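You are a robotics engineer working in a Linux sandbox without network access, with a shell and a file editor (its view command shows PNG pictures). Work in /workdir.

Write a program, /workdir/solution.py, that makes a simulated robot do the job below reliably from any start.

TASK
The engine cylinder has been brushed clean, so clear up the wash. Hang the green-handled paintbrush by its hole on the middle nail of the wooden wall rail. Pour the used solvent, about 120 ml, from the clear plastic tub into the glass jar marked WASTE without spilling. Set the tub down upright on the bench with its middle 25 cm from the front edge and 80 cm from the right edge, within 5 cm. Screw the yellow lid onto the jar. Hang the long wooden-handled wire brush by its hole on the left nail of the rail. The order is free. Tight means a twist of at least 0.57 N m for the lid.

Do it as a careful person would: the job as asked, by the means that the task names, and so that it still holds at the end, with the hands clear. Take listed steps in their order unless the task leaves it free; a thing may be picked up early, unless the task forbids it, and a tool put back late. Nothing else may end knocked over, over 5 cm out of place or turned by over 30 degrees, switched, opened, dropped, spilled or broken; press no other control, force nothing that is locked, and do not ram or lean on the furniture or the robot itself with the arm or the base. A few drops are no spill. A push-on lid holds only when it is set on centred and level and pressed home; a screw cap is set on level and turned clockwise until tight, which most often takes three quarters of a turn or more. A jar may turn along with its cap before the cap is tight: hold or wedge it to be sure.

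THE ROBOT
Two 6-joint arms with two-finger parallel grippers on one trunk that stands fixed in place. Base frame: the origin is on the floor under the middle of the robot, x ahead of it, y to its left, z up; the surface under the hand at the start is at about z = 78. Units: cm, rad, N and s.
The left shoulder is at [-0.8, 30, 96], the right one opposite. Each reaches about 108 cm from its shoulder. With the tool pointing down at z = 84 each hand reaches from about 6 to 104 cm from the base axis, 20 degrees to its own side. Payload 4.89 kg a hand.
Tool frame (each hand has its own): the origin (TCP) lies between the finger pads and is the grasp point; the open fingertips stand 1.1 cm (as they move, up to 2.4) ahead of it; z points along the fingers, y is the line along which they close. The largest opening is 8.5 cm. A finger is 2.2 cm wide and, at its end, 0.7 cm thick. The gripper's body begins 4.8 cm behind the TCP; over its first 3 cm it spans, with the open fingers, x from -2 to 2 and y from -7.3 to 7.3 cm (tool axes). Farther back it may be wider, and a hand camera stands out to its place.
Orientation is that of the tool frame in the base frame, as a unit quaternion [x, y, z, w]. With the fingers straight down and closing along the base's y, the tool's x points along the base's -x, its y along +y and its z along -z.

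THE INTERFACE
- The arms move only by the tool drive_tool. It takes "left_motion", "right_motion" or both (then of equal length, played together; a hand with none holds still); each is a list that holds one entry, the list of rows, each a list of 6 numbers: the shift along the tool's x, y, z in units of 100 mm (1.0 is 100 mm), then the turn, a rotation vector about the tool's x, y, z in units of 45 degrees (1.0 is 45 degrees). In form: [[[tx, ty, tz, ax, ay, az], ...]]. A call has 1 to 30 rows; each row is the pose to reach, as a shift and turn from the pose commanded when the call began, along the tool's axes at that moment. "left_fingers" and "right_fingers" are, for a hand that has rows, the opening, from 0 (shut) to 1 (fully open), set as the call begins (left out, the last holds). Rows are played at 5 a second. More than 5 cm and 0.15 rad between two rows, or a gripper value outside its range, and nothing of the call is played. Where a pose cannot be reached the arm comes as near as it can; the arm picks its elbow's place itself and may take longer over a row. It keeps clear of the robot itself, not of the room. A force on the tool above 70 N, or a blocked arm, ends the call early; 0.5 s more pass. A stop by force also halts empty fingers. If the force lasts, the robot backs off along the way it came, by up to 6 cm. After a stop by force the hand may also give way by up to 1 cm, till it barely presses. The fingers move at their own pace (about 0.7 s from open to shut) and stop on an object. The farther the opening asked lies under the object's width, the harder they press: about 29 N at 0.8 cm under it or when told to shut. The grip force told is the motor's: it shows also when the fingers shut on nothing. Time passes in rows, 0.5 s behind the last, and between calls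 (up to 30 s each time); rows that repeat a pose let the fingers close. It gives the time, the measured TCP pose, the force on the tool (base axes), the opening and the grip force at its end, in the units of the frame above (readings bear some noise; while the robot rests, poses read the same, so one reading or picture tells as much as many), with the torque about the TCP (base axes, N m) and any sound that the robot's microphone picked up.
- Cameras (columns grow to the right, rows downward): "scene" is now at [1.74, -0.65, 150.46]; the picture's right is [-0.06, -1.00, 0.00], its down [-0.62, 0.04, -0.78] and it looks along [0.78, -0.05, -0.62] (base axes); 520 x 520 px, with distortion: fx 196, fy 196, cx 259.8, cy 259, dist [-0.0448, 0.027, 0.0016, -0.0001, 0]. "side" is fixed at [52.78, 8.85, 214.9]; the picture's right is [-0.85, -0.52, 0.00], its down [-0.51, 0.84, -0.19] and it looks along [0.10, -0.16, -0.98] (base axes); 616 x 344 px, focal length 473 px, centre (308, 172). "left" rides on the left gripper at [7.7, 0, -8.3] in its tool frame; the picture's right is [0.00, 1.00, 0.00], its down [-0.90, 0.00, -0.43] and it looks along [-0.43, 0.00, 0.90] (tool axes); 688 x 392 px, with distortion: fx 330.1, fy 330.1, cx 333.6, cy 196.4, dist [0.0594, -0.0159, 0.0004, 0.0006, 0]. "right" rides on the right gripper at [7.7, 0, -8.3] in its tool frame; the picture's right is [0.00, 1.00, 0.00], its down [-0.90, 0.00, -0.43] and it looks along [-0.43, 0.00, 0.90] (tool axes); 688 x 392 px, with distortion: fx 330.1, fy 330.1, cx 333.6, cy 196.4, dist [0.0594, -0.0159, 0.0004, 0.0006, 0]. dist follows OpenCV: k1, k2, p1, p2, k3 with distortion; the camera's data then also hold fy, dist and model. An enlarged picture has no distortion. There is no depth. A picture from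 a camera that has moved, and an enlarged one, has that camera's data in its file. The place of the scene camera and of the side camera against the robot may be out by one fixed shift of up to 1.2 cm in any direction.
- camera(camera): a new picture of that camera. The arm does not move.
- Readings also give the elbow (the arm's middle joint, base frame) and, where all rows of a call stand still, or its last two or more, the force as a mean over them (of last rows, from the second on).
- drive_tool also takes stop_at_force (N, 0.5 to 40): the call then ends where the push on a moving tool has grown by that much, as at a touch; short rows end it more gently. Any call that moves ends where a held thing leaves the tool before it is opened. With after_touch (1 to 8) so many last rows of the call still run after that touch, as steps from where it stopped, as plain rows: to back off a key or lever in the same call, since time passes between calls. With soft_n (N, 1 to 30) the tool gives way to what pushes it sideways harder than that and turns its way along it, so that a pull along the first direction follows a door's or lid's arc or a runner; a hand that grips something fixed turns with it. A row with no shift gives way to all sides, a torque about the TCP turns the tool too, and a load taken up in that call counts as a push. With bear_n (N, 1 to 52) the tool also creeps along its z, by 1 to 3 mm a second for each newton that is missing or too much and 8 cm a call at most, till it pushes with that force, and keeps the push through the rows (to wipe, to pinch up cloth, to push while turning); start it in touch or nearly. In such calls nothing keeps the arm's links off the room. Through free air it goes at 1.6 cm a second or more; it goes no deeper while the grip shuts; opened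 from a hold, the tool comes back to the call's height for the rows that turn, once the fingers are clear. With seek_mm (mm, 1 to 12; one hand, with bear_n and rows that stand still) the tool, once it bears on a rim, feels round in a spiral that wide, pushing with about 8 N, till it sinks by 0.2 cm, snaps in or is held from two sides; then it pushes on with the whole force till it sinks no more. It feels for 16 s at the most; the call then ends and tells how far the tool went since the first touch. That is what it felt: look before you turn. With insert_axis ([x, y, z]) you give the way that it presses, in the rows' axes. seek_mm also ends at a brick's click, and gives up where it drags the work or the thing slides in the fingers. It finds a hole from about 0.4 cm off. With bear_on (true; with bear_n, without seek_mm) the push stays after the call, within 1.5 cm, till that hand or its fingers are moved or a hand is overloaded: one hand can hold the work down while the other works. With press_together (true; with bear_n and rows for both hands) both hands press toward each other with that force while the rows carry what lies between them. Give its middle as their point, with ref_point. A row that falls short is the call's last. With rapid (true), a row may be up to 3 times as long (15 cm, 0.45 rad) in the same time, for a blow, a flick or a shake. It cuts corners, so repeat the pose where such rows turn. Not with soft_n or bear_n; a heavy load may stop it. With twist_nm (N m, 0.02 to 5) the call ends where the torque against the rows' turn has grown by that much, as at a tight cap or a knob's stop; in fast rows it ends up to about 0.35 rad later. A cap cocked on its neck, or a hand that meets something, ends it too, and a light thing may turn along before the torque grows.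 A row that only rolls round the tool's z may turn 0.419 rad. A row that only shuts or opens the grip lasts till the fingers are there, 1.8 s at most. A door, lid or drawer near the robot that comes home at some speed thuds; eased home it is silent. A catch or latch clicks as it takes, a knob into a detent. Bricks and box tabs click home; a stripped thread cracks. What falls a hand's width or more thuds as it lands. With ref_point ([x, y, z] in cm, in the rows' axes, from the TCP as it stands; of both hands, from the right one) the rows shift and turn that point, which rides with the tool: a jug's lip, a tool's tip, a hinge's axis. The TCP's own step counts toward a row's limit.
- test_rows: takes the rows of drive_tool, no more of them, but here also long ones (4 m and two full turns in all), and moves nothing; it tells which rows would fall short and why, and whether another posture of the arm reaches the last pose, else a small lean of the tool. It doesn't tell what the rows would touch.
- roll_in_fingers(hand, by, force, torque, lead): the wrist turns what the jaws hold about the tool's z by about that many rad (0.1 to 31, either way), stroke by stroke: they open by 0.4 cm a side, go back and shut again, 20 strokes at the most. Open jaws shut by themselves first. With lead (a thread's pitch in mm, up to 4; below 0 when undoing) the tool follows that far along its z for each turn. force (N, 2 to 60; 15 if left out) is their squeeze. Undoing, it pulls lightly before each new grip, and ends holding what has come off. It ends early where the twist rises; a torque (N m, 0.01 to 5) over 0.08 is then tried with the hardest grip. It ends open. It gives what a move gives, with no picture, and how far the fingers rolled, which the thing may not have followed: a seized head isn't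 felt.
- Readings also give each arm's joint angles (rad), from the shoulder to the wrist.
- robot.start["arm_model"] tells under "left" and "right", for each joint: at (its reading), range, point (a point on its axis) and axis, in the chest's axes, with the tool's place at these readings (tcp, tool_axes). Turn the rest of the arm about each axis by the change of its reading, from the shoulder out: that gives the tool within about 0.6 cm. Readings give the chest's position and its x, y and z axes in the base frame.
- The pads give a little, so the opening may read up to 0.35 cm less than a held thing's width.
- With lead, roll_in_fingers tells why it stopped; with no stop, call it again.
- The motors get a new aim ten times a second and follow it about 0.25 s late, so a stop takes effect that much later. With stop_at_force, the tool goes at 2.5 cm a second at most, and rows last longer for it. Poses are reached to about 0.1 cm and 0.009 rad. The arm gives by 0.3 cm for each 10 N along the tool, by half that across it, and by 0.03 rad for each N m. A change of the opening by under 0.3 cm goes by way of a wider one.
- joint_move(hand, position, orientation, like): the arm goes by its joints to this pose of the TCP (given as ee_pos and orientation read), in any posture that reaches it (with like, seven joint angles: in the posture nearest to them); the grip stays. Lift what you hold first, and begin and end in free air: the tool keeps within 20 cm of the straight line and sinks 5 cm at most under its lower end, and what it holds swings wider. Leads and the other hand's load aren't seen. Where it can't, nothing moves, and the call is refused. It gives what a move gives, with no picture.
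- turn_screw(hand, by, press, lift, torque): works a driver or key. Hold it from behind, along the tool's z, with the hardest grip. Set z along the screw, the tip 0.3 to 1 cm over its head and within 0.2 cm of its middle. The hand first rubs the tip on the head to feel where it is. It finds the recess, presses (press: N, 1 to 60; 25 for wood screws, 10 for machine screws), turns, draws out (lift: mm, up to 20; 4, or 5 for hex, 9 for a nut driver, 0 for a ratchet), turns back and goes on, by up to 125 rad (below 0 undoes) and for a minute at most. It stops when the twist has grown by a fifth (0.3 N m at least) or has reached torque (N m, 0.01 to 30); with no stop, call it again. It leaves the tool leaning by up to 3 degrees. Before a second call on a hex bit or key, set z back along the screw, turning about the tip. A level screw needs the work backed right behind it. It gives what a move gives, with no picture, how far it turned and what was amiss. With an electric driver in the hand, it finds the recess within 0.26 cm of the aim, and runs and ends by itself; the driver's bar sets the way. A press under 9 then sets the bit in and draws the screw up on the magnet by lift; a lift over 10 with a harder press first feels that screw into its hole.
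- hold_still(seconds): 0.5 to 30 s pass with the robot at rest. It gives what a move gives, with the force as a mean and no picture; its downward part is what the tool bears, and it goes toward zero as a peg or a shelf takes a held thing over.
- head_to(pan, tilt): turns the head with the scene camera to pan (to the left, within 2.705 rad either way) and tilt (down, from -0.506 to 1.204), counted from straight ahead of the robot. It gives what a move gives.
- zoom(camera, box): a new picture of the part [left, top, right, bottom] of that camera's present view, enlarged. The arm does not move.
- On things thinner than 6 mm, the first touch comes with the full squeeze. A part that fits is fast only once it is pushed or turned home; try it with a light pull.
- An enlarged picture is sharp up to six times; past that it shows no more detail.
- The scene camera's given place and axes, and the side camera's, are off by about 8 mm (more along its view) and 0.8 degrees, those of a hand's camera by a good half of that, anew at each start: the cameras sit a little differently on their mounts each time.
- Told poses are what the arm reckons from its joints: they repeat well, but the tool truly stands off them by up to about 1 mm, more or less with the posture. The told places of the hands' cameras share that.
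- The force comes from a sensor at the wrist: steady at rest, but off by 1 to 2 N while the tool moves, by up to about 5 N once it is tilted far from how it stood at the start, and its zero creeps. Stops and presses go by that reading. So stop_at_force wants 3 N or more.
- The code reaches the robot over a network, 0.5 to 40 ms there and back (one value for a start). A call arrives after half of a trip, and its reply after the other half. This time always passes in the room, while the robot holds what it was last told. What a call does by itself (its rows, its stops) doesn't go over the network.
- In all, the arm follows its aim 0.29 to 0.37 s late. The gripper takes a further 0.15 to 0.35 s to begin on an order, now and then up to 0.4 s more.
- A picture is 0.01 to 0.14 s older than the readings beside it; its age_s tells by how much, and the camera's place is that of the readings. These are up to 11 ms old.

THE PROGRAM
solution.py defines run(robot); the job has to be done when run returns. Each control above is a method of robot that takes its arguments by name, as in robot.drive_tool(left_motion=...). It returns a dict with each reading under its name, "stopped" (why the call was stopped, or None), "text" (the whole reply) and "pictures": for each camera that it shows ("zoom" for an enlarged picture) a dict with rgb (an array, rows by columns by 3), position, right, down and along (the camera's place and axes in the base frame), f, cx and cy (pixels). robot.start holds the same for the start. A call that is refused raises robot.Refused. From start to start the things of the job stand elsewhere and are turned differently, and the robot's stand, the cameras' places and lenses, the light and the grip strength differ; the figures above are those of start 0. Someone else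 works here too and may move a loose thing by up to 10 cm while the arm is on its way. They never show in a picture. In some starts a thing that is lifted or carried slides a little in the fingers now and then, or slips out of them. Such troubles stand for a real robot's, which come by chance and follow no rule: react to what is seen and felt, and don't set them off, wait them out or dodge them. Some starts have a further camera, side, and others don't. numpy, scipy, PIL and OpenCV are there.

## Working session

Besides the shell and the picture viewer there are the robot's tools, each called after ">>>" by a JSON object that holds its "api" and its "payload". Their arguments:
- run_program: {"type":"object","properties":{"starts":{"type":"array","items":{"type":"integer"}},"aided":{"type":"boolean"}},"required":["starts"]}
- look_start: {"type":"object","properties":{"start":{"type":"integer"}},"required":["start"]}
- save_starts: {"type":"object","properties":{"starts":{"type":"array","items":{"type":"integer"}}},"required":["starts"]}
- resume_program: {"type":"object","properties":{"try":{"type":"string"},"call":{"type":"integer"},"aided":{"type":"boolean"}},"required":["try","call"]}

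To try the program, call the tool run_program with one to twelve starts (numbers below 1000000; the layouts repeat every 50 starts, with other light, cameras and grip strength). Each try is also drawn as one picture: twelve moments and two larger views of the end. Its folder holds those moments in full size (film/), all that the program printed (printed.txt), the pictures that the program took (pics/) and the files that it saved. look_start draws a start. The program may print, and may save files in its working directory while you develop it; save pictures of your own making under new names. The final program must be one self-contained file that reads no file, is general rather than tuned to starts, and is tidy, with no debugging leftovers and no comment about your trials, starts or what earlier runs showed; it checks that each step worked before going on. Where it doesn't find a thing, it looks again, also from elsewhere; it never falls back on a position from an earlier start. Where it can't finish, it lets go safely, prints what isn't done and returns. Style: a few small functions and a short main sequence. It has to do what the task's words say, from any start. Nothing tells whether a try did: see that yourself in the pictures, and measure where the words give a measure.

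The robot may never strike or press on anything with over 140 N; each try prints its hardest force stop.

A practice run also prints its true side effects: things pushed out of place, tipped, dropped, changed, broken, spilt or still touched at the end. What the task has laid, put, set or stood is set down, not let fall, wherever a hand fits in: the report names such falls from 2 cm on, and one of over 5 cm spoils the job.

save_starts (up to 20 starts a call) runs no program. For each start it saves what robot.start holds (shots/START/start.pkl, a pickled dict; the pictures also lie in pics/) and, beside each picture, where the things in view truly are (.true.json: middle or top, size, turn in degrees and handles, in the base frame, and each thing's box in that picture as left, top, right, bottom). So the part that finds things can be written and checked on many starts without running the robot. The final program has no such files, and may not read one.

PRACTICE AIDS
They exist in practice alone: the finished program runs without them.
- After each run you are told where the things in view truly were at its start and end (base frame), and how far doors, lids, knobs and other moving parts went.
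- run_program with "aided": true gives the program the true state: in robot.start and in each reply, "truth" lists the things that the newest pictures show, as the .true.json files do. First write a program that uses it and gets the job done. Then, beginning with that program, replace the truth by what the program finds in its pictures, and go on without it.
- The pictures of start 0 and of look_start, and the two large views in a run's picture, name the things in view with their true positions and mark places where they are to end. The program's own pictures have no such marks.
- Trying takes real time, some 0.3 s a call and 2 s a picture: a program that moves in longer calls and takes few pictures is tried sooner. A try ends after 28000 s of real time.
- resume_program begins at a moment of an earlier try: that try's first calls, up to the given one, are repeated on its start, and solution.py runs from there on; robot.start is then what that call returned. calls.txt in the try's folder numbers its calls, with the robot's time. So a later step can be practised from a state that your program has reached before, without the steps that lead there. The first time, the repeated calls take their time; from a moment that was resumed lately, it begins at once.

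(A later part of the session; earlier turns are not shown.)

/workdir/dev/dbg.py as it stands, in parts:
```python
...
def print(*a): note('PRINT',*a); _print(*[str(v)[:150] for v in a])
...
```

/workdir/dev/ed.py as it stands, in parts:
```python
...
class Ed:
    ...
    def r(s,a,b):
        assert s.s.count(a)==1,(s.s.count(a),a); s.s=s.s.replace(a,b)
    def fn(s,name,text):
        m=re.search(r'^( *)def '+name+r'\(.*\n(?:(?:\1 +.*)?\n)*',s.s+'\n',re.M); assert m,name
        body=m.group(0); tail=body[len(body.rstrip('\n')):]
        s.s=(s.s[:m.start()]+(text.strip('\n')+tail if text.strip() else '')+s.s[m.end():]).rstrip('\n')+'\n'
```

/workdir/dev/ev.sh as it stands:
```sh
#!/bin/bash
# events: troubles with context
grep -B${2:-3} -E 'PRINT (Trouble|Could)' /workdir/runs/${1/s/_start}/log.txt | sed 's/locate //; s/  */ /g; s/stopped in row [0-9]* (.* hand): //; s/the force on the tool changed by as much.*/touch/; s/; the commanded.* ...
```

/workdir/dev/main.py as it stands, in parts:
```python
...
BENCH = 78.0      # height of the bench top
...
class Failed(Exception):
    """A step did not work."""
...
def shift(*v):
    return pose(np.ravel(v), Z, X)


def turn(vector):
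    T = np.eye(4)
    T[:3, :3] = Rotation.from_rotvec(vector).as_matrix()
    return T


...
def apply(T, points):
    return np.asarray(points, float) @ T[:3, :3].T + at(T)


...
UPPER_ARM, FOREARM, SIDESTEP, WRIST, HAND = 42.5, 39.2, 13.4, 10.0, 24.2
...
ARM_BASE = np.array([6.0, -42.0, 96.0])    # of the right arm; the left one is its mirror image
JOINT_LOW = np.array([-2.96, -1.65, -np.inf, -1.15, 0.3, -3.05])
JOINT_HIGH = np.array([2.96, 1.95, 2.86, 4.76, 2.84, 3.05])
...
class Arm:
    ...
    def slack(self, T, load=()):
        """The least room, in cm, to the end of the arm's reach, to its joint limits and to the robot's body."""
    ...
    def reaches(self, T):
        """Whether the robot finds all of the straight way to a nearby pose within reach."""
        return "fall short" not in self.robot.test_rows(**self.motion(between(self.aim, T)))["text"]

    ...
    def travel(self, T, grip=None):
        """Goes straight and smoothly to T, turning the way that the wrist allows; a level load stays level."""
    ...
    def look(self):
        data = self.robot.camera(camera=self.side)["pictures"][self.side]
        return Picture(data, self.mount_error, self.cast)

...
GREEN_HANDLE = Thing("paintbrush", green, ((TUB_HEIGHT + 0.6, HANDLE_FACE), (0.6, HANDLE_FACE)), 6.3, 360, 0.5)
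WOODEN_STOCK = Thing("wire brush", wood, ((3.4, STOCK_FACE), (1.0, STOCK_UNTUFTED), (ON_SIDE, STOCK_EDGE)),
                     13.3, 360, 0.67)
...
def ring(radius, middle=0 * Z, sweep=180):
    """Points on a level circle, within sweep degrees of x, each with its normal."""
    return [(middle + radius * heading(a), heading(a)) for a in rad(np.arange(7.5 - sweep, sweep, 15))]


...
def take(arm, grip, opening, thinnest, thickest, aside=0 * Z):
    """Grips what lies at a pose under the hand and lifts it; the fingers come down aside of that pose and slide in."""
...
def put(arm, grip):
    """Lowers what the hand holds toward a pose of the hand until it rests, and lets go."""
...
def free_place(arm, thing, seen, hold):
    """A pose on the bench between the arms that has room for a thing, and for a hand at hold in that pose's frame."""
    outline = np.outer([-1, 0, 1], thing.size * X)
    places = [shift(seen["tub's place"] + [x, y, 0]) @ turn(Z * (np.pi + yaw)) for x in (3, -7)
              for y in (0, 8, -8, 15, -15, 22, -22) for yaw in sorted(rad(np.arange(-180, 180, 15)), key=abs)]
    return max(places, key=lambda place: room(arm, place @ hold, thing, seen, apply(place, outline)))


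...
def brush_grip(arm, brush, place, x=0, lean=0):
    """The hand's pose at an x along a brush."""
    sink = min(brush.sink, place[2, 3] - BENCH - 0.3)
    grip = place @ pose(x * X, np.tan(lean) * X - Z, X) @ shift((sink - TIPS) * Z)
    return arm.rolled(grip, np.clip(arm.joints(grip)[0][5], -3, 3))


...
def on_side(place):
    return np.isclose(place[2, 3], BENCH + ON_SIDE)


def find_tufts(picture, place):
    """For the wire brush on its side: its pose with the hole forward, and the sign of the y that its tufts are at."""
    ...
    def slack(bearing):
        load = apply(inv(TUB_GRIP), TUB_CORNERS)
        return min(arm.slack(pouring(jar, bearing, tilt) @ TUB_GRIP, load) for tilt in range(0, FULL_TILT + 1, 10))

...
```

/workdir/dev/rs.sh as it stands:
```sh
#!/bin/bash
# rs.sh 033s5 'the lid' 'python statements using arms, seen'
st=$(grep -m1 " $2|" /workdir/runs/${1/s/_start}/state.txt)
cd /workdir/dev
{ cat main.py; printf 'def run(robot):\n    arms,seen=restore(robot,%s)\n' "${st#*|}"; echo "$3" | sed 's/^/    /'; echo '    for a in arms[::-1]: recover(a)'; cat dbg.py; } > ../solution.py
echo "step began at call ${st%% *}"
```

View /tmp/a.png

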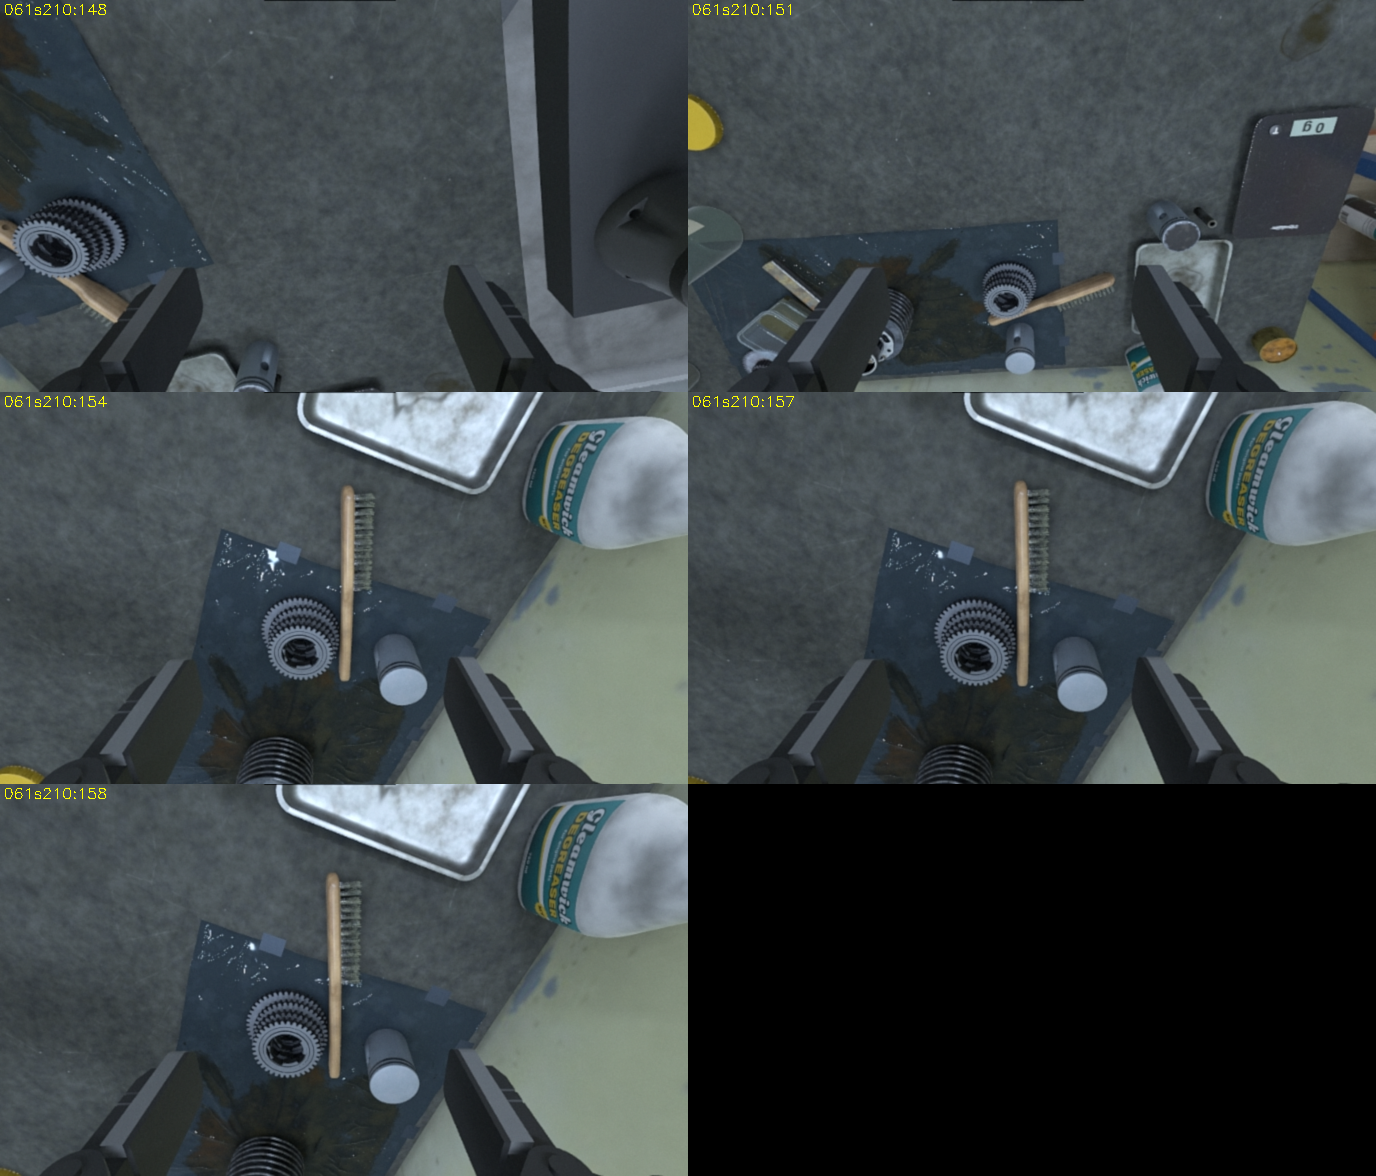

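```bash
cd /workdir; python3 - <<'E'
import json,glob
f=sorted(glob.glob('shots/*/pics/000_scene.true.json'))[0]
d=json.load(open(f))
d=d if isinstance(d,list) else d.get('things',d)
for t in d: print(t['name'],t.get('centre',t.get('top')),t.get('size'))
E
cat dev/ed.py; cat dev/r2.py; grep -n 'STEP' runs/061_start210/log.txt; sed -n 130,142p runs/061_start210/calls.txt | cut -c1-150
```

```text
pale bristled brush [79.3, -27.4, 84.1] [18.9, 4.2, 1.2]
middle nail [99.5, -7.0, 130.4] [1.2, 4.4]
wash tub [84.7, -27.8, 80.7] [15.0, 10.2, 5.5]
waste jar [56.9, -25.2, 84.9] [10.0, 10.0, 13.8]
wash bench [62.2, -5.0, 78.0] [158.0, 79.5]
wire brush [67.6, 16.3, 80.0] [26.6, 3.0, 4.0]
left nail [99.5, 4.0, 130.4] [1.2, 4.4]
import re
class Ed:
    def __init__(s,f='main.py'): s.f=f; s.s=open(f).read()
    def __enter__(s): return s
    def __exit__(s,t,*a):
        if t is None: compile(s.s,s.f,'exec'); open(s.f,'w').write(s.s)
    def r(s,a,b):
        assert s.s.count(a)==1,(s.s.count(a),a); s.s=s.s.replace(a,b)
    def fn(s,name,text):
        m=re.search(r'^( *)def '+name+r'\(.*\n(?:(?:\1 +.*)?\n)*',s.s+'\n',re.M); assert m,name
        body=m.group(0); tail=body[len(body.rstrip('\n')):]
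        s.s=(s.s[:m.start()]+(text.strip('\n')+tail if text.strip() else '')+s.s[m.end():]).rstrip('\n')+'\n'
import builtins; builtins.DEBUG=lambda *a:None
from main import *
import pickle
class R: start=pickle.load(open('../shots/0/start.pkl','rb'))
arms=Arm(R,'right'),Arm(R,'left')
if __name__=='__main__':
  for arm,tip in ((arms[1],[102.3,4,130.8]),(arms[0],[102.3,3,130.8]),(arms[1],[97.3,4,130.8])):
    tip=np.array(tip); print(arm.side,tip)
    for sink in (0.35,2.2,2.9):
        hole=pose([6.5,0,2.9-sink],[-0.122,0,1],X)
        print(' sink',sink)
        for yaw in (0,5,10,15):
            print('   yaw',yaw,*['%5.1f'%arm.slack(shift(tip)@turn(Z*arm.sign*rad(yaw))@pose(0*tip,NAIL_AXIS,Z)@turn(-Z*arm.sign*rad(roll))@shift(THREADED*Z)@inv(hole)) for roll in (15,30,45,55,65,75,90)])
1:[0] STEP looking around
46:[56] STEP the paintbrush
105:[108] STEP the wire brush
373:[375] STEP the solvent
416:[418] STEP the lid
497:[497] STEP the tub
130 306.7 s drive_tool
131 313.4 s drive_tool
132 319.4 s drive_tool
133 322.1 s drive_tool
134 323.8 s drive_tool
135 325.2 s drive_tool
136 331.9 s drive_tool
137 335.6 s drive_tool
138 342.0 s drive_tool
139 342.0 s camera
140 344.3 s drive_tool
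141 344.3 s zoom
142 347.1 s drive_tool
```

```bash
cd /workdir/dev; python3 - <<'E'
from ed import Ed
with Ed() as e:
    e.r("""        self.taken_at = None    # where the hand picked up what it holds
""","""        self.taken_at = None    # where the hand picked up what it holds
        self.misses = 0         # grips in a row that got hold of nothing
""")
    e.r("""    arm.travel(shift(aside + 7 * Z) @ grip, opening)
    if arm.feel""","""    arm.travel(shift(aside + 7 * Z) @ grip, opening)
    arm.misses += 1
    if arm.feel""")
    e.r("""        raise Failed("the grip missed")
""","""        raise Failed("the grip missed")
    arm.misses = 0
""")
    e.r("""# hole, waist: their x on the brush; shank, lever: from the hole to the fingers, and to the point it swings about;
# bore: the hole's radius; sink: how far the fingertips go under the outline; nail: its y from the rail's middle;
# edges: those to be seen round the hole
Brush = namedtuple("Brush", "thing hole waist shank lever bore sink opening nail edges")""",
"""# hole: its x on the brush; shank, lever: from the hole to the fingers, and to the point it swings about;
# bore: the hole's radius; sink: how far the fingertips go under the outline; nail: its y from the rail's middle;
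# holds: x and width of the parts by which it can be moved; edges: those to be seen round the hole
Brush = namedtuple("Brush", "thing hole shank lever bore sink opening nail holds edges")""")
    e.r("""PAINTBRUSH = Brush(GREEN_HANDLE, 4.05, -2.45, 6.5, 6.5, 0.27, 0.35, 3.0, 0, ring(0.275))
WIRE_BRUSH = Brush(WOODEN_STOCK, 12.05, 2, 7.6, 24.5, 0.41, 2.9, 4.5, 11,
""","""PAINTBRUSH = Brush(GREEN_HANDLE, 4.05, 6.5, 6.5, 0.27, 0.35, 3.0, 0, ((-2.45, 1.3), (3, 2.3), (-7, 3.8)), ring(0.275))
WIRE_BRUSH = Brush(WOODEN_STOCK, 12.05, 7.6, 24.5, 0.41, 2.9, 4.5, 11, ((2, 2), (-6, 4), (8, 2.3)),
""")
    e.fn("lay_out",'''
def lay_out(arm, brush, seen):
    """Lays a brush where either arm reaches it; one on its side, if held by its handle, is tipped onto its tufts."""
    place = seen[brush.thing]
    place, tufts = find_tufts(arm.look(), place) if on_side(place) else (place, 0)
    x, width = brush.holds[arm.misses % len(brush.holds)]
    y, roll = (0, tufts * rad(70)) if x > 0 else (tufts * 1.35, 0)
    part = place @ shift(x, y, 0)
    grips = [brush_grip(arm, brush._replace(sink=0.5) if tufts else brush, part @ turn(Z * angle), 0, lean)
             for lean in rad([0, 20, -20, 35, -35]) for angle in (0, np.pi)]
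    grip = max(grips, key=lambda T: min(arm.slack(T), arm.slack(shift(7 * Z) @ T), 3))
    hold = shift(3.5 * Z) @ turn(-X * roll) @ inv(place) @ grip
    goal = free_place(arm, brush.thing, seen, hold)
    take(arm, grip, width + 2, 0.8, width + 1)
    put(arm, goal @ hold)
    seen[brush.thing] = goal
''')
    e.r("if on_side(place) or not arm.reaches(grip):","if on_side(place) or arm.misses > 1 or not arm.reaches(grip):")
    e.r("""        hand = apply(self.mirror @ T, [[10, 0, -9], [0, 0, -10], *load])
        return min(stretch, 20 * min(*(q - JOINT_LOW), *(JOINT_HIGH - q)), cdist(links, hand).min() - 7,
                   hand[:, 0].min() - 17, apply(T, -HAND * Z)[0] - 22, wrist[2] - BENCH - 19)""",
"""        root, *hand = apply(self.mirror @ T, [-HAND * Z, [10, 0, -9], [0, 0, -10], *load])
        return min(stretch, 20 * min(*(q - JOINT_LOW), *(JOINT_HIGH - q)), cdist(links, hand).min() - 7,
                   np.min(hand, 0)[0] - 17, root[0] - 22, norm(root - ARM_BASE * [1, -1, 1]) - 36,
                   wrist[2] - BENCH - 19)""")
E
awk 'length>120' main.py; ./rs.sh 061s210 'the wire brush' "[recover(a) for a in arms]; attempt('the wire brush',hang,arms,seen,WIRE_BRUSH)"
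```

```text
step began at call 108
```

>>> {"api": "resume_program", "payload": {"try": "061_start210", "call": 133}}

```text
start 210: the program ran to its end; ended at 852 s after 197 calls; force stops 0; side effects: none; picture: runs/062_start210/film.png
truly, at the start (base frame, cm): pale bristled brush middle [79.3, -22.4, 84.1], turned 54.0 degrees; middle nail top [99.5, -2.0, 130.4], turned -90.0 degrees; wash tub middle [84.7, -22.8, 80.7], turned -144.0 degrees; waste jar middle [61.0, -30.5, 84.9], turned -86.0 degrees; wash bench top [62.2, 0.0, 78.0], turned -90.0 degrees; wire brush middle [45.1, 25.3, 80.0], turned -107.0 degrees; left nail top [99.5, 9.0, 130.4], turned -90.0 degrees
truly, at the end (base frame, cm): pale bristled brush middle [99.4, -2.0, 122.8], turned -180.0 degrees; middle nail top [99.5, -2.0, 130.4], turned -90.0 degrees; wash tub middle [84.7, -22.8, 80.7], turned -144.0 degrees; waste jar middle [61.0, -30.5, 84.9], turned -86.0 degrees; wash bench top [62.2, 0.0, 78.0], turned -90.0 degrees; wire brush middle [100.0, 9.0, 117.7], turned -178.0 degrees; left nail top [99.5, 9.0, 130.4], turned -90.0 degrees; vice jaw middle [21.9, -69.0, 85.0], slid to 0.0 (shut 0.0, open 8.0)
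truly, parts that move: parts scale tare button slides from 0 (shut) to 2 (open) mm: -0 at the start, -0 to -0 on the way, -0 at the end; vice jaw slides from 0 (shut) to 80 (open) mm: 0 at the start, 0 to 0 on the way, 0 at the end; top spares chest drawer slides from 0 (shut) to 315 (open) mm: 0 at the start, 0 to 0 on the way, 0 at the end
Trouble with the wire brush: the fingers met something on their way down
Trouble with the wire brush: it lay awkwardly and had to be laid out first
Trouble with the wire brush: the left arm did not get through (stopped in row 2 (left hand): the held thing left the tool; the commanded pose is now t
Trouble with the wire brush: the left arm did not get through (stopped in row 3 (left hand): the held thing left the tool; the commanded pose is now t
```

```bash
cd /workdir/dev; python3 - <<'E'
from ed import Ed
with Ed() as e:
    e.r("np.linspace(brush.sink, brush.sink / 2, 5)","brush.sink * np.arange(1, 0.3, -0.125)")
E
cp main.py main_v9.py; cat main.py dbg.py > ../solution.py
```

```text
(no output)
```

>>> {"api": "run_program", "payload": {"starts": [220,221,222,223,224,225,226,227,228,229,230,231]}}

```text
start 220: the program ran to its end; ended at 854 s after 358 calls; force stops 0; side effects: none; picture: runs/063_start220/film.png
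truly, at the start (base frame, cm): pale bristled brush middle [79.3, -27.4, 84.1], turned 54.0 degrees; middle nail top [99.5, -7.0, 130.4], turned -90.0 degrees; wash tub middle [84.7, -27.8, 80.7], turned -144.0 degrees; waste jar middle [42.6, -45.6, 84.9], turned 138.0 degrees; wash bench top [62.2, -5.0, 78.0], turned -90.0 degrees; wire brush middle [53.7, 13.0, 80.0], turned -160.0 degrees; left nail top [99.5, 4.0, 130.4], turned -90.0 degrees
truly, at the end (base frame, cm): pale bristled brush middle [99.8, -7.1, 122.7], turned -173.0 degrees; middle nail top [99.5, -7.0, 130.4], turned -90.0 degrees; wash tub middle [46.7, -4.9, 80.7], turned -180.0 degrees; waste jar middle [41.8, -45.7, 84.9], turned 134.0 degrees; wash bench top [62.2, -5.0, 78.0], turned -90.0 degrees; wire brush middle [99.2, 3.9, 117.8], turned -22.0 degrees; left nail top [99.5, 4.0, 130.4], turned -90.0 degrees; lid middle [41.8, -45.7, 91.4], turned 26.0 degrees; vice jaw middle [21.9, -74.0, 85.0], slid to 0.0 (shut 0.0, open 8.0)
truly, parts that move: parts scale tare button slides from 0 (shut) to 2 (open) mm: -0 at the start, -0 to -0 on the way, -0 at the end; vice jaw slides from 0 (shut) to 80 (open) mm: 0 at the start, 0 to 0 on the way, 0 at the end; top spares chest drawer slides from 0 (shut) to 315 (open) mm: 0 at the start, 0 to 0 on the way, 0 at the end; vice screw bar turns from 0 (shut) to 200 (open) degrees: 0 at the start, 0 to 0 on the way, 0 at the end
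Trouble with the wire brush: the left arm did not get through (stopped in row 13 (left hand): the held thing left the tool; the commanded pose is now 
Trouble with the lid: the lid did not go over the neck
The wash is cleared up.

start 221: the program ran to its end; ended at 623 s after 277 calls; force stops 0; side effects: none; picture: runs/063_start221/film.png
truly, at the start (base frame, cm): pale bristled brush middle [79.3, -22.4, 84.1], turned 54.0 degrees; middle nail top [99.5, -2.0, 130.4], turned -90.0 degrees; wash tub middle [84.7, -22.8, 80.7], turned -144.0 degrees; waste jar middle [53.1, -42.9, 84.9], turned 100.0 degrees; wash bench top [62.2, 0.0, 78.0], turned -90.0 degrees; wire brush middle [60.9, 1.3, 80.0], turned 82.0 degrees; left nail top [99.5, 9.0, 130.4], turned -90.0 degrees
truly, at the end (base frame, cm): pale bristled brush middle [99.5, -2.0, 122.8], turned 171.0 degrees; middle nail top [99.5, -2.0, 130.4], turned -90.0 degrees; wash tub middle [46.7, -0.1, 80.7], turned -180.0 degrees; waste jar middle [53.1, -43.0, 84.9], turned 95.0 degrees; wash bench top [62.2, 0.0, 78.0], turned -90.0 degrees; wire brush middle [100.1, 9.1, 117.7], turned 178.0 degrees; left nail top [99.5, 9.0, 130.4], turned -90.0 degrees; lid middle [53.1, -43.0, 91.4], turned -17.0 degrees; vice jaw middle [21.9, -69.0, 85.0], slid to 0.0 (shut 0.0, open 8.0)
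truly, parts that move: parts scale tare button slides from 0 (shut) to 2 (open) mm: -0 at the start, -0 to -0 on the way, -0 at the end; vice jaw slides from 0 (shut) to 80 (open) mm: 0 at the start, 0 to 0 on the way, 0 at the end
The wash is cleared up.

start 222: the program ran to its end; ended at 754 s after 352 calls; force stops 0; side effects: none; picture: runs/063_start222/film.png
truly, at the start (base frame, cm): pale bristled brush middle [79.3, -22.4, 84.1], turned 54.0 degrees; middle nail top [99.5, -2.0, 130.4], turned -90.0 degrees; wash tub middle [84.7, -22.8, 80.7], turned -144.0 degrees; waste jar middle [67.5, -4.2, 84.9], turned 47.0 degrees; wash bench top [62.2, 0.0, 78.0], turned -90.0 degrees; wire brush middle [57.0, 34.3, 80.0], turned -28.0 degrees; left nail top [99.5, 9.0, 130.4], turned -90.0 degrees
truly, at the end (base frame, cm): pale bristled brush middle [99.5, -2.1, 122.8], turned -171.0 degrees; middle nail top [99.5, -2.0, 130.4], turned -90.0 degrees; wash tub middle [46.6, 0.3, 80.7], turned -180.0 degrees; waste jar middle [67.6, -4.6, 84.9], turned 25.0 degrees; wash bench top [62.2, 0.0, 78.0], turned -90.0 degrees; wire brush middle [100.0, 9.1, 117.7], turned 176.0 degrees; left nail top [99.5, 9.0, 130.4], turned -90.0 degrees; vice jaw middle [21.9, -69.0, 85.0], slid to 0.0 (shut 0.0, open 8.0)
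truly, parts that move: parts scale tare button slides from 0 (shut) to 2 (open) mm: -0 at the start, -0 to -0 on the way, -0 at the end; vice jaw slides from 0 (shut) to 80 (open) mm: 0 at the start, 0 to 0 on the way, 0 at the end; top spares chest drawer slides from 0 (shut) to 315 (open) mm: 0 at the start, 0 to 0 on the way, 0 at the end
The wash is cleared up.

start 223: the program ran to its end; ended at 613 s after 273 calls; force stops 0; side effects: none; picture: runs/063_start223/film.png
truly, at the start (base frame, cm): pale bristled brush middle [79.3, -22.4, 84.1], turned 54.0 degrees; middle nail top [99.5, -2.0, 130.4], turned -90.0 degrees; wash tub middle [84.7, -22.8, 80.7], turned -144.0 degrees; waste jar middle [50.5, -42.6, 84.9], turned -173.0 degrees; wash bench top [62.2, 0.0, 78.0], turned -90.0 degrees; wire brush middle [45.0, 17.4, 80.0], turned -9.0 degrees; left nail top [99.5, 9.0, 130.4], turned -90.0 degrees
truly, at the end (base frame, cm): pale bristled brush middle [99.5, -2.0, 122.8], turned 167.0 degrees; middle nail top [99.5, -2.0, 130.4], turned -90.0 degrees; wash tub middle [47.1, 0.2, 80.7], turned -180.0 degrees; waste jar middle [50.0, -42.3, 84.9], turned -168.0 degrees; wash bench top [62.2, 0.0, 78.0], turned -90.0 degrees; wire brush middle [100.1, 8.9, 117.7], turned -175.0 degrees; left nail top [99.5, 9.0, 130.4], turned -90.0 degrees; lid middle [50.0, -42.3, 91.4], turned -8.0 degrees; vice jaw middle [21.9, -69.0, 85.0], slid to 0.0 (shut 0.0, open 8.0)
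truly, parts that move: parts scale tare button slides from 0 (shut) to 2 (open) mm: -0 at the start, -0 to -0 on the way, -0 at the end; vice jaw slides from 0 (shut) to 80 (open) mm: 0 at the start, 0 to 0 on the way, 0 at the end; top spares chest drawer slides from 0 (shut) to 315 (open) mm: 0 at the start, 0 to 0 on the way, 0 at the end; vice screw bar turns from 0 (shut) to 200 (open) degrees: 0 at the start, 0 to 0 on the way, 0 at the end
The wash is cleared up.

start 224: the program ran to its end; ended at 658 s after 307 calls; force stops 0; side effects: none; picture: runs/063_start224/film.png
truly, at the start (base frame, cm): pale bristled brush middle [84.3, -22.4, 84.1], turned 54.0 degrees; middle nail top [104.5, -2.0, 130.4], turned -90.0 degrees; wash tub middle [89.7, -22.8, 80.7], turned -144.0 degrees; waste jar middle [64.6, -38.9, 84.9], turned 97.0 degrees; wash bench top [67.2, 0.0, 78.0], turned -90.0 degrees; wire brush middle [56.4, 20.3, 80.0], turned 177.0 degrees; left nail top [104.5, 9.0, 130.4], turned -90.0 degrees
truly, at the end (base frame, cm): pale bristled brush middle [104.4, -2.0, 122.8], turned 174.0 degrees; middle nail top [104.5, -2.0, 130.4], turned -90.0 degrees; wash tub middle [51.9, -0.1, 80.7], turned 179.0 degrees; waste jar middle [64.2, -38.8, 84.9], turned 82.0 degrees; wash bench top [67.2, 0.0, 78.0], turned -90.0 degrees; wire brush middle [105.1, 9.1, 117.7], turned 176.0 degrees; left nail top [104.5, 9.0, 130.4], turned -90.0 degrees; vice jaw middle [26.9, -69.0, 85.0], slid to 0.0 (shut 0.0, open 8.0); lid middle [64.2, -38.8, 91.4], turned -18.0 degrees
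truly, parts that move: parts scale tare button slides from 0 (shut) to 2 (open) mm: -0 at the start, -0 to -0 on the way, -0 at the end; vice jaw slides from 0 (shut) to 80 (open) mm: 0 at the start, 0 to 0 on the way, 0 at the end
The wash is cleared up.

start 225: the program ran to its end; ended at 614 s after 277 calls; force stops 0; side effects: none; picture: runs/063_start225/film.png
truly, at the start (base frame, cm): pale bristled brush middle [79.3, -22.4, 84.1], turned 54.0 degrees; middle nail top [99.5, -2.0, 130.4], turned -90.0 degrees; wash tub middle [84.7, -22.8, 80.7], turned -144.0 degrees; waste jar middle [55.9, -42.2, 84.9], turned -173.0 degrees; wash bench top [62.2, 0.0, 78.0], turned -90.0 degrees; wire brush middle [38.4, 19.1, 80.0], turned 24.0 degrees; left nail top [99.5, 9.0, 130.4], turned -90.0 degrees
truly, at the end (base frame, cm): pale bristled brush middle [99.4, -2.0, 122.8], turned -175.0 degrees; middle nail top [99.5, -2.0, 130.4], turned -90.0 degrees; wash tub middle [46.8, 0.1, 80.7], turned -180.0 degrees; waste jar middle [55.9, -42.1, 84.9], turned -176.0 degrees; wash bench top [62.2, 0.0, 78.0], turned -90.0 degrees; wire brush middle [100.2, 9.1, 117.7], turned 179.0 degrees; left nail top [99.5, 9.0, 130.4], turned -90.0 degrees; lid middle [55.9, -42.1, 91.4], turned -14.0 degrees; vice jaw middle [21.9, -69.0, 85.0], slid to 0.0 (shut 0.0, open 8.0)
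truly, parts that move: parts scale tare button slides from 0 (shut) to 2 (open) mm: -0 at the start, -0 to -0 on the way, -0 at the end; vice jaw slides from 0 (shut) to 80 (open) mm: 0 at the start, 0 to 0 on the way, 0 at the end; top spares chest drawer slides from 0 (shut) to 315 (open) mm: 0 at the start, 0 to 0 on the way, 0 at the end
The wash is cleared up.

start 226: the program ran to its end; ended at 724 s after 323 calls; force stops 0; side effects: none; picture: runs/063_start226/film.png
truly, at the start (base frame, cm): pale bristled brush middle [79.3, -17.4, 84.1], turned 54.0 degrees; middle nail top [99.5, 3.0, 130.4], turned -90.0 degrees; wash tub middle [84.7, -17.8, 80.7], turned -144.0 degrees; waste jar middle [63.6, -28.1, 84.9], turned -89.0 degrees; wash bench top [62.3, 5.0, 78.0], turned -90.0 degrees; wire brush middle [54.4, 30.9, 80.0], turned 95.0 degrees; left nail top [99.5, 14.0, 130.4], turned -90.0 degrees
truly, at the end (base frame, cm): pale bristled brush middle [99.5, 2.9, 122.8], turned -171.0 degrees; middle nail top [99.5, 3.0, 130.4], turned -90.0 degrees; wash tub middle [47.8, 5.2, 80.7], turned 180.0 degrees; waste jar middle [64.5, -28.6, 84.9], turned -109.0 degrees; wash bench top [62.3, 5.0, 78.0], turned -90.0 degrees; wire brush middle [100.0, 14.0, 117.7], turned -179.0 degrees; left nail top [99.5, 14.0, 130.4], turned -90.0 degrees; vice jaw middle [21.9, -64.0, 85.0], slid to 0.0 (shut 0.0, open 8.0)
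truly, parts that move: parts scale tare button slides from 0 (shut) to 2 (open) mm: -0 at the start, -0 to -0 on the way, -0 at the end; vice jaw slides from 0 (shut) to 80 (open) mm: 0 at the start, 0 to 0 on the way, 0 at the end
Trouble with the solvent: the right arm did not get through (stopped in row 9 (right hand): the held thing left the tool; the commanded pose is now th
The wash is cleared up.

start 227: the program ran to its end; ended at 808 s after 352 calls; force stops 0; side effects: none; picture: runs/063_start227/film.png
truly, at the start (base frame, cm): pale bristled brush middle [79.3, -22.4, 84.1], turned 54.0 degrees; middle nail top [99.5, -2.0, 130.4], turned -90.0 degrees; wash tub middle [84.7, -22.8, 80.7], turned -144.0 degrees; waste jar middle [54.7, -31.3, 84.9], turned -81.0 degrees; wash bench top [62.3, 0.0, 78.0], turned -90.0 degrees; wire brush middle [64.1, 4.9, 80.0], turned 89.0 degrees; left nail top [99.5, 9.0, 130.4], turned -90.0 degrees
truly, at the end (base frame, cm): pale bristled brush middle [99.7, -2.1, 122.7], turned -172.0 degrees; middle nail top [99.5, -2.0, 130.4], turned -90.0 degrees; wash tub middle [46.9, 0.0, 80.7], turned -180.0 degrees; waste jar middle [54.8, -31.2, 84.9], turned -85.0 degrees; wash bench top [62.3, 0.0, 78.0], turned -90.0 degrees; wire brush middle [99.1, 8.9, 117.8], turned -24.0 degrees; left nail top [99.5, 9.0, 130.4], turned -90.0 degrees; lid middle [54.8, -31.2, 91.4], turned -5.0 degrees; vice jaw middle [22.0, -69.0, 85.0], slid to 0.0 (shut 0.0, open 8.0)
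truly, parts that move: parts scale tare button slides from 0 (shut) to 2 (open) mm: -0 at the start, -0 to -0 on the way, -0 at the end; vice jaw slides from 0 (shut) to 80 (open) mm: 0 at the start, 0 to 0 on the way, 0 at the end
Trouble with the wire brush: the left arm did not get through (stopped in row 1 (left hand): the held thing left the tool; the commanded pose is now t
Trouble with the wire brush: the left arm did not get through (stopped in row 27 (left hand): the held thing left the tool; the commanded pose is now 
The wash is cleared up.

start 228: the program ran to its end; ended at 730 s after 320 calls; force stops 0; side effects: none; picture: runs/063_start228/film.png
truly, at the start (base frame, cm): pale bristled brush middle [79.3, -27.4, 84.1], turned 54.0 degrees; middle nail top [99.5, -7.0, 130.4], turned -90.0 degrees; wash tub middle [84.7, -27.8, 80.7], turned -144.0 degrees; waste jar middle [66.5, -46.1, 84.9], turned 62.0 degrees; wash bench top [62.2, -5.0, 78.0], turned -90.0 degrees; wire brush middle [44.8, 26.0, 80.0], turned -57.0 degrees; left nail top [99.5, 4.0, 130.4], turned -90.0 degrees
truly, at the end (base frame, cm): pale bristled brush middle [99.6, -7.0, 122.8], turned 170.0 degrees; middle nail top [99.5, -7.0, 130.4], turned -90.0 degrees; wash tub middle [47.0, -5.2, 80.7], turned 180.0 degrees; waste jar middle [67.3, -45.7, 84.9], turned 52.0 degrees; wash bench top [62.2, -5.0, 78.0], turned -90.0 degrees; wire brush middle [100.1, 3.9, 117.7], turned -172.0 degrees; left nail top [99.5, 4.0, 130.4], turned -90.0 degrees; lid middle [67.3, -45.7, 91.4], turned -30.0 degrees; vice jaw middle [21.9, -74.0, 85.0], slid to 0.0 (shut 0.0, open 8.0)
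truly, parts that move: parts scale tare button slides from 0 (shut) to 2 (open) mm: -0 at the start, -0 to -0 on the way, -0 at the end; vice jaw slides from 0 (shut) to 80 (open) mm: 0 at the start, 0 to 0 on the way, 0 at the end; top spares chest drawer slides from 0 (shut) to 315 (open) mm: 0 at the start, 0 to 0 on the way, 0 at the end; second spares chest drawer slides from 0 (shut) to 315 (open) mm: 0 at the start, 0 to 0 on the way, 0 at the end
Trouble with the lid: the lid did not go over the neck
The wash is cleared up.

start 229: the program ran to its end; ended at 631 s after 294 calls; force stops 0; side effects: none; picture: runs/063_start229/film.png
truly, at the start (base frame, cm): pale bristled brush middle [79.3, -22.4, 84.1], turned 54.0 degrees; middle nail top [99.5, -2.0, 130.4], turned -90.0 degrees; wash tub middle [84.7, -22.8, 80.7], turned -144.0 degrees; waste jar middle [58.9, -17.6, 84.9], turned -129.0 degrees; wash bench top [62.2, 0.0, 78.0], turned -90.0 degrees; wire brush middle [63.0, 29.0, 80.0], turned 105.0 degrees; left nail top [99.5, 9.0, 130.4], turned -90.0 degrees
truly, at the end (base frame, cm): pale bristled brush middle [99.5, -2.0, 122.8], turned 168.0 degrees; middle nail top [99.5, -2.0, 130.4], turned -90.0 degrees; wash tub middle [46.8, 0.1, 80.7], turned 180.0 degrees; waste jar middle [59.0, -17.6, 84.9], turned -132.0 degrees; wash bench top [62.2, 0.0, 78.0], turned -90.0 degrees; wire brush middle [100.1, 8.9, 117.7], turned -173.0 degrees; left nail top [99.5, 9.0, 130.4], turned -90.0 degrees; vice jaw middle [21.9, -69.0, 85.0], slid to 0.0 (shut 0.0, open 8.0)
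truly, parts that move: parts scale tare button slides from 0 (shut) to 2 (open) mm: -0 at the start, -0 to -0 on the way, -0 at the end; vice jaw slides from 0 (shut) to 80 (open) mm: 0 at the start, 0 to 0 on the way, 0 at the end
The wash is cleared up.

start 230: the program ran to its end; ended at 632 s after 279 calls; force stops 0; side effects: none; picture: runs/063_start230/film.png
truly, at the start (base frame, cm): pale bristled brush middle [79.3, -22.4, 84.1], turned 54.0 degrees; middle nail top [99.5, -2.0, 130.4], turned -90.0 degrees; wash tub middle [84.7, -22.8, 80.7], turned -144.0 degrees; waste jar middle [59.3, -21.3, 84.9], turned -43.0 degrees; wash bench top [62.2, 0.0, 78.0], turned -90.0 degrees; wire brush middle [49.1, 17.8, 80.0], turned -162.0 degrees; left nail top [99.5, 9.0, 130.4], turned -90.0 degrees
truly, at the end (base frame, cm): pale bristled brush middle [99.7, -2.1, 122.7], turned -166.0 degrees; middle nail top [99.5, -2.0, 130.4], turned -90.0 degrees; wash tub middle [46.8, 0.2, 80.7], turned -180.0 degrees; waste jar middle [59.3, -21.3, 84.9], turned -50.0 degrees; wash bench top [62.2, 0.0, 78.0], turned -90.0 degrees; wire brush middle [100.1, 9.0, 117.7], turned -177.0 degrees; left nail top [99.5, 9.0, 130.4], turned -90.0 degrees; vice jaw middle [21.9, -69.0, 85.0], slid to 0.0 (shut 0.0, open 8.0)
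truly, parts that move: parts scale tare button slides from 0 (shut) to 2 (open) mm: -0 at the start, -0 to -0 on the way, -0 at the end; vice jaw slides from 0 (shut) to 80 (open) mm: 0 at the start, 0 to 0 on the way, 0 at the end
The wash is cleared up.

start 231: the program ran to its end; ended at 653 s after 283 calls; force stops 0; side effects: none; picture: runs/063_start231/film.png
truly, at the start (base frame, cm): pale bristled brush middle [79.3, -22.4, 84.1], turned 54.0 degrees; middle nail top [99.5, -2.0, 130.4], turned -90.0 degrees; wash tub middle [84.7, -22.8, 80.7], turned -144.0 degrees; waste jar middle [53.8, -19.8, 84.9], turned 5.0 degrees; wash bench top [62.2, 0.0, 78.0], turned -90.0 degrees; wire brush middle [35.6, 22.4, 80.0], turned -24.0 degrees; left nail top [99.5, 9.0, 130.4], turned -90.0 degrees
truly, at the end (base frame, cm): pale bristled brush middle [99.4, -1.9, 122.8], turned 176.0 degrees; middle nail top [99.5, -2.0, 130.4], turned -90.0 degrees; wash tub middle [47.0, 0.1, 80.7], turned 180.0 degrees; waste jar middle [54.0, -19.6, 84.9], turned -8.0 degrees; wash bench top [62.2, 0.0, 78.0], turned -90.0 degrees; wire brush middle [100.2, 9.0, 117.7], turned -179.0 degrees; left nail top [99.5, 9.0, 130.4], turned -90.0 degrees; vice jaw middle [21.9, -69.0, 85.0], slid to 0.0 (shut 0.0, open 8.0)
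truly, parts that move: parts scale tare button slides from 0 (shut) to 2 (open) mm: -0 at the start, -0 to -0 on the way, -0 at the end; vice jaw slides from 0 (shut) to 80 (open) mm: 0 at the start, 0 to 0 on the way, 0 at the end; top spares chest drawer slides from 0 (shut) to 315 (open) mm: 0 at the start, 0 to 0 on the way, 0 at the end
The wash is cleared up.
```

```bash
cd /workdir/dev; for s in $(seq 220 231); do echo -n "$s: "; grep '# tighten' ../runs/063_start$s/log.txt | sed 's/.*tighten //' | awk '{printf "%s rad last %s %s %s | ", $1,$(NF-2),$(NF-1),$NF}'; echo; done; ./ev.sh 063s220 7 | tail -8; ./ev.sh 063s228 7; ./ev.sh 063s226 5
```

```text
220: 4.56 rad last 0.6 0.69 0.78] | 
221: 4.60 rad last 0.59 0.66 0.78] | 
222: 4.84 rad last 0.52 0.56 0.56] | 0.32 rad last 0.59 0.6 ] | 
223: 4.64 rad last 0.65 0.76 0.81] | 
224: 5.04 rad last 0.7 0.65 0.71] | 
225: 4.60 rad last 0.75 0.8 ] | 
226: 4.76 rad last 0.51 0.59 0.63] | 0.12 rad last 0.17 0.69 0.78] | 
227: 4.64 rad last 0.69 0.74 0.83] | 
228: 4.88 rad last 0.66 0.53 0.74] | 
229: 4.64 rad last 0.6 0.66 0.78] | 
230: 4.72 rad last 0.76 0.77 0.83] | 
231: 4.76 rad last 0.7 0.46 0.45] | 
[262] . r 12 t 644.90 [47.06 -47.78 104.01] F [0.1 -0.2 0.0] gap 8.40 38.20
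[263] . r 3 t 646.20 [47.05 -47.79 103.39] F [0.1 -0.6 0.0] gap 8.40 38.60
[264] jar 13 c 0.82 ok [ 42.62 -45.62 90.4 ] err 
[265] # set_lid 0.12 
[266] . r 10 t 648.90 [41.93 -45.18 94.64] F [0.3 -0.4 0.1] gap 8.40 38.30
[267] . r 29 t 651.80 [41.83 -45.14 93.53] F [0.1 -0.4 0.8] gap 8.40 38.70 !! touch
[268] . r 3 t 669.00 [42.31 -44.46 93.39] F [-0.9 -1.4 3.3] gap 8.40 38.40 !! the right tool went since the first touch: [0.47 0.7
[268] ! the lid: the lid did not go over the neck
[210] . r 18 t 511.80 [70.98 -47.57 104.0] F [-0.5 0.4 0.1] gap 8.47 36.00
[211] . r 3 t 513.00 [70.97 -47.58 103.39] F [-0.1 0.0 0.3] gap 8.47 35.90
[212] jar 13 c 0.79 ok [ 66.38 -46.19 90.4 ] err 
[213] # set_lid -0.10 
[214] . r 10 t 515.80 [65.22 -45.85 94.63] F [-0.1 0.3 0.5] gap 8.25 36.00
[215] . r 28 t 519.20 [65.22 -45.84 93.35] F [-0.1 0.8 0.5] gap 8.25 35.90 !! touch
[216] . r 3 t 536.50 [64.8 -45.31 93.32] F [0.5 1.1 3.2] gap 8.25 35.20 !! the right tool went since the first touch: [-0.42 0.52 
[216] ! the lid: the lid did not go over the neck
[180] . r 20 t 442.40 [58.13 -32.45 107.09] F [0.4 4.4 -0.5] gap 0.28 31.80
[181] . r 29 t 448.90 [48.66 -24.44 101.82] F [0.2 0.1 0.6] gap 0.28 31.30
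[182] . r 4 t 450.40 [48.67 -24.42 104.05] F [0.1 -0.1 -0.4] gap 0.28 31.70
[183] . r 17 t 454.50 [39.56 5.12 104.0] F [0.2 0.1 0.1] gap 0.28 31.10
[184] . r 9 t 457.00 [39.59 5.14 91.39] F [0.7 -0.1 0.4] gap 0.00 30.10 !! heard: thud the held thing left the tool
[184] ! the solvent:  (the held thing left the tool
```

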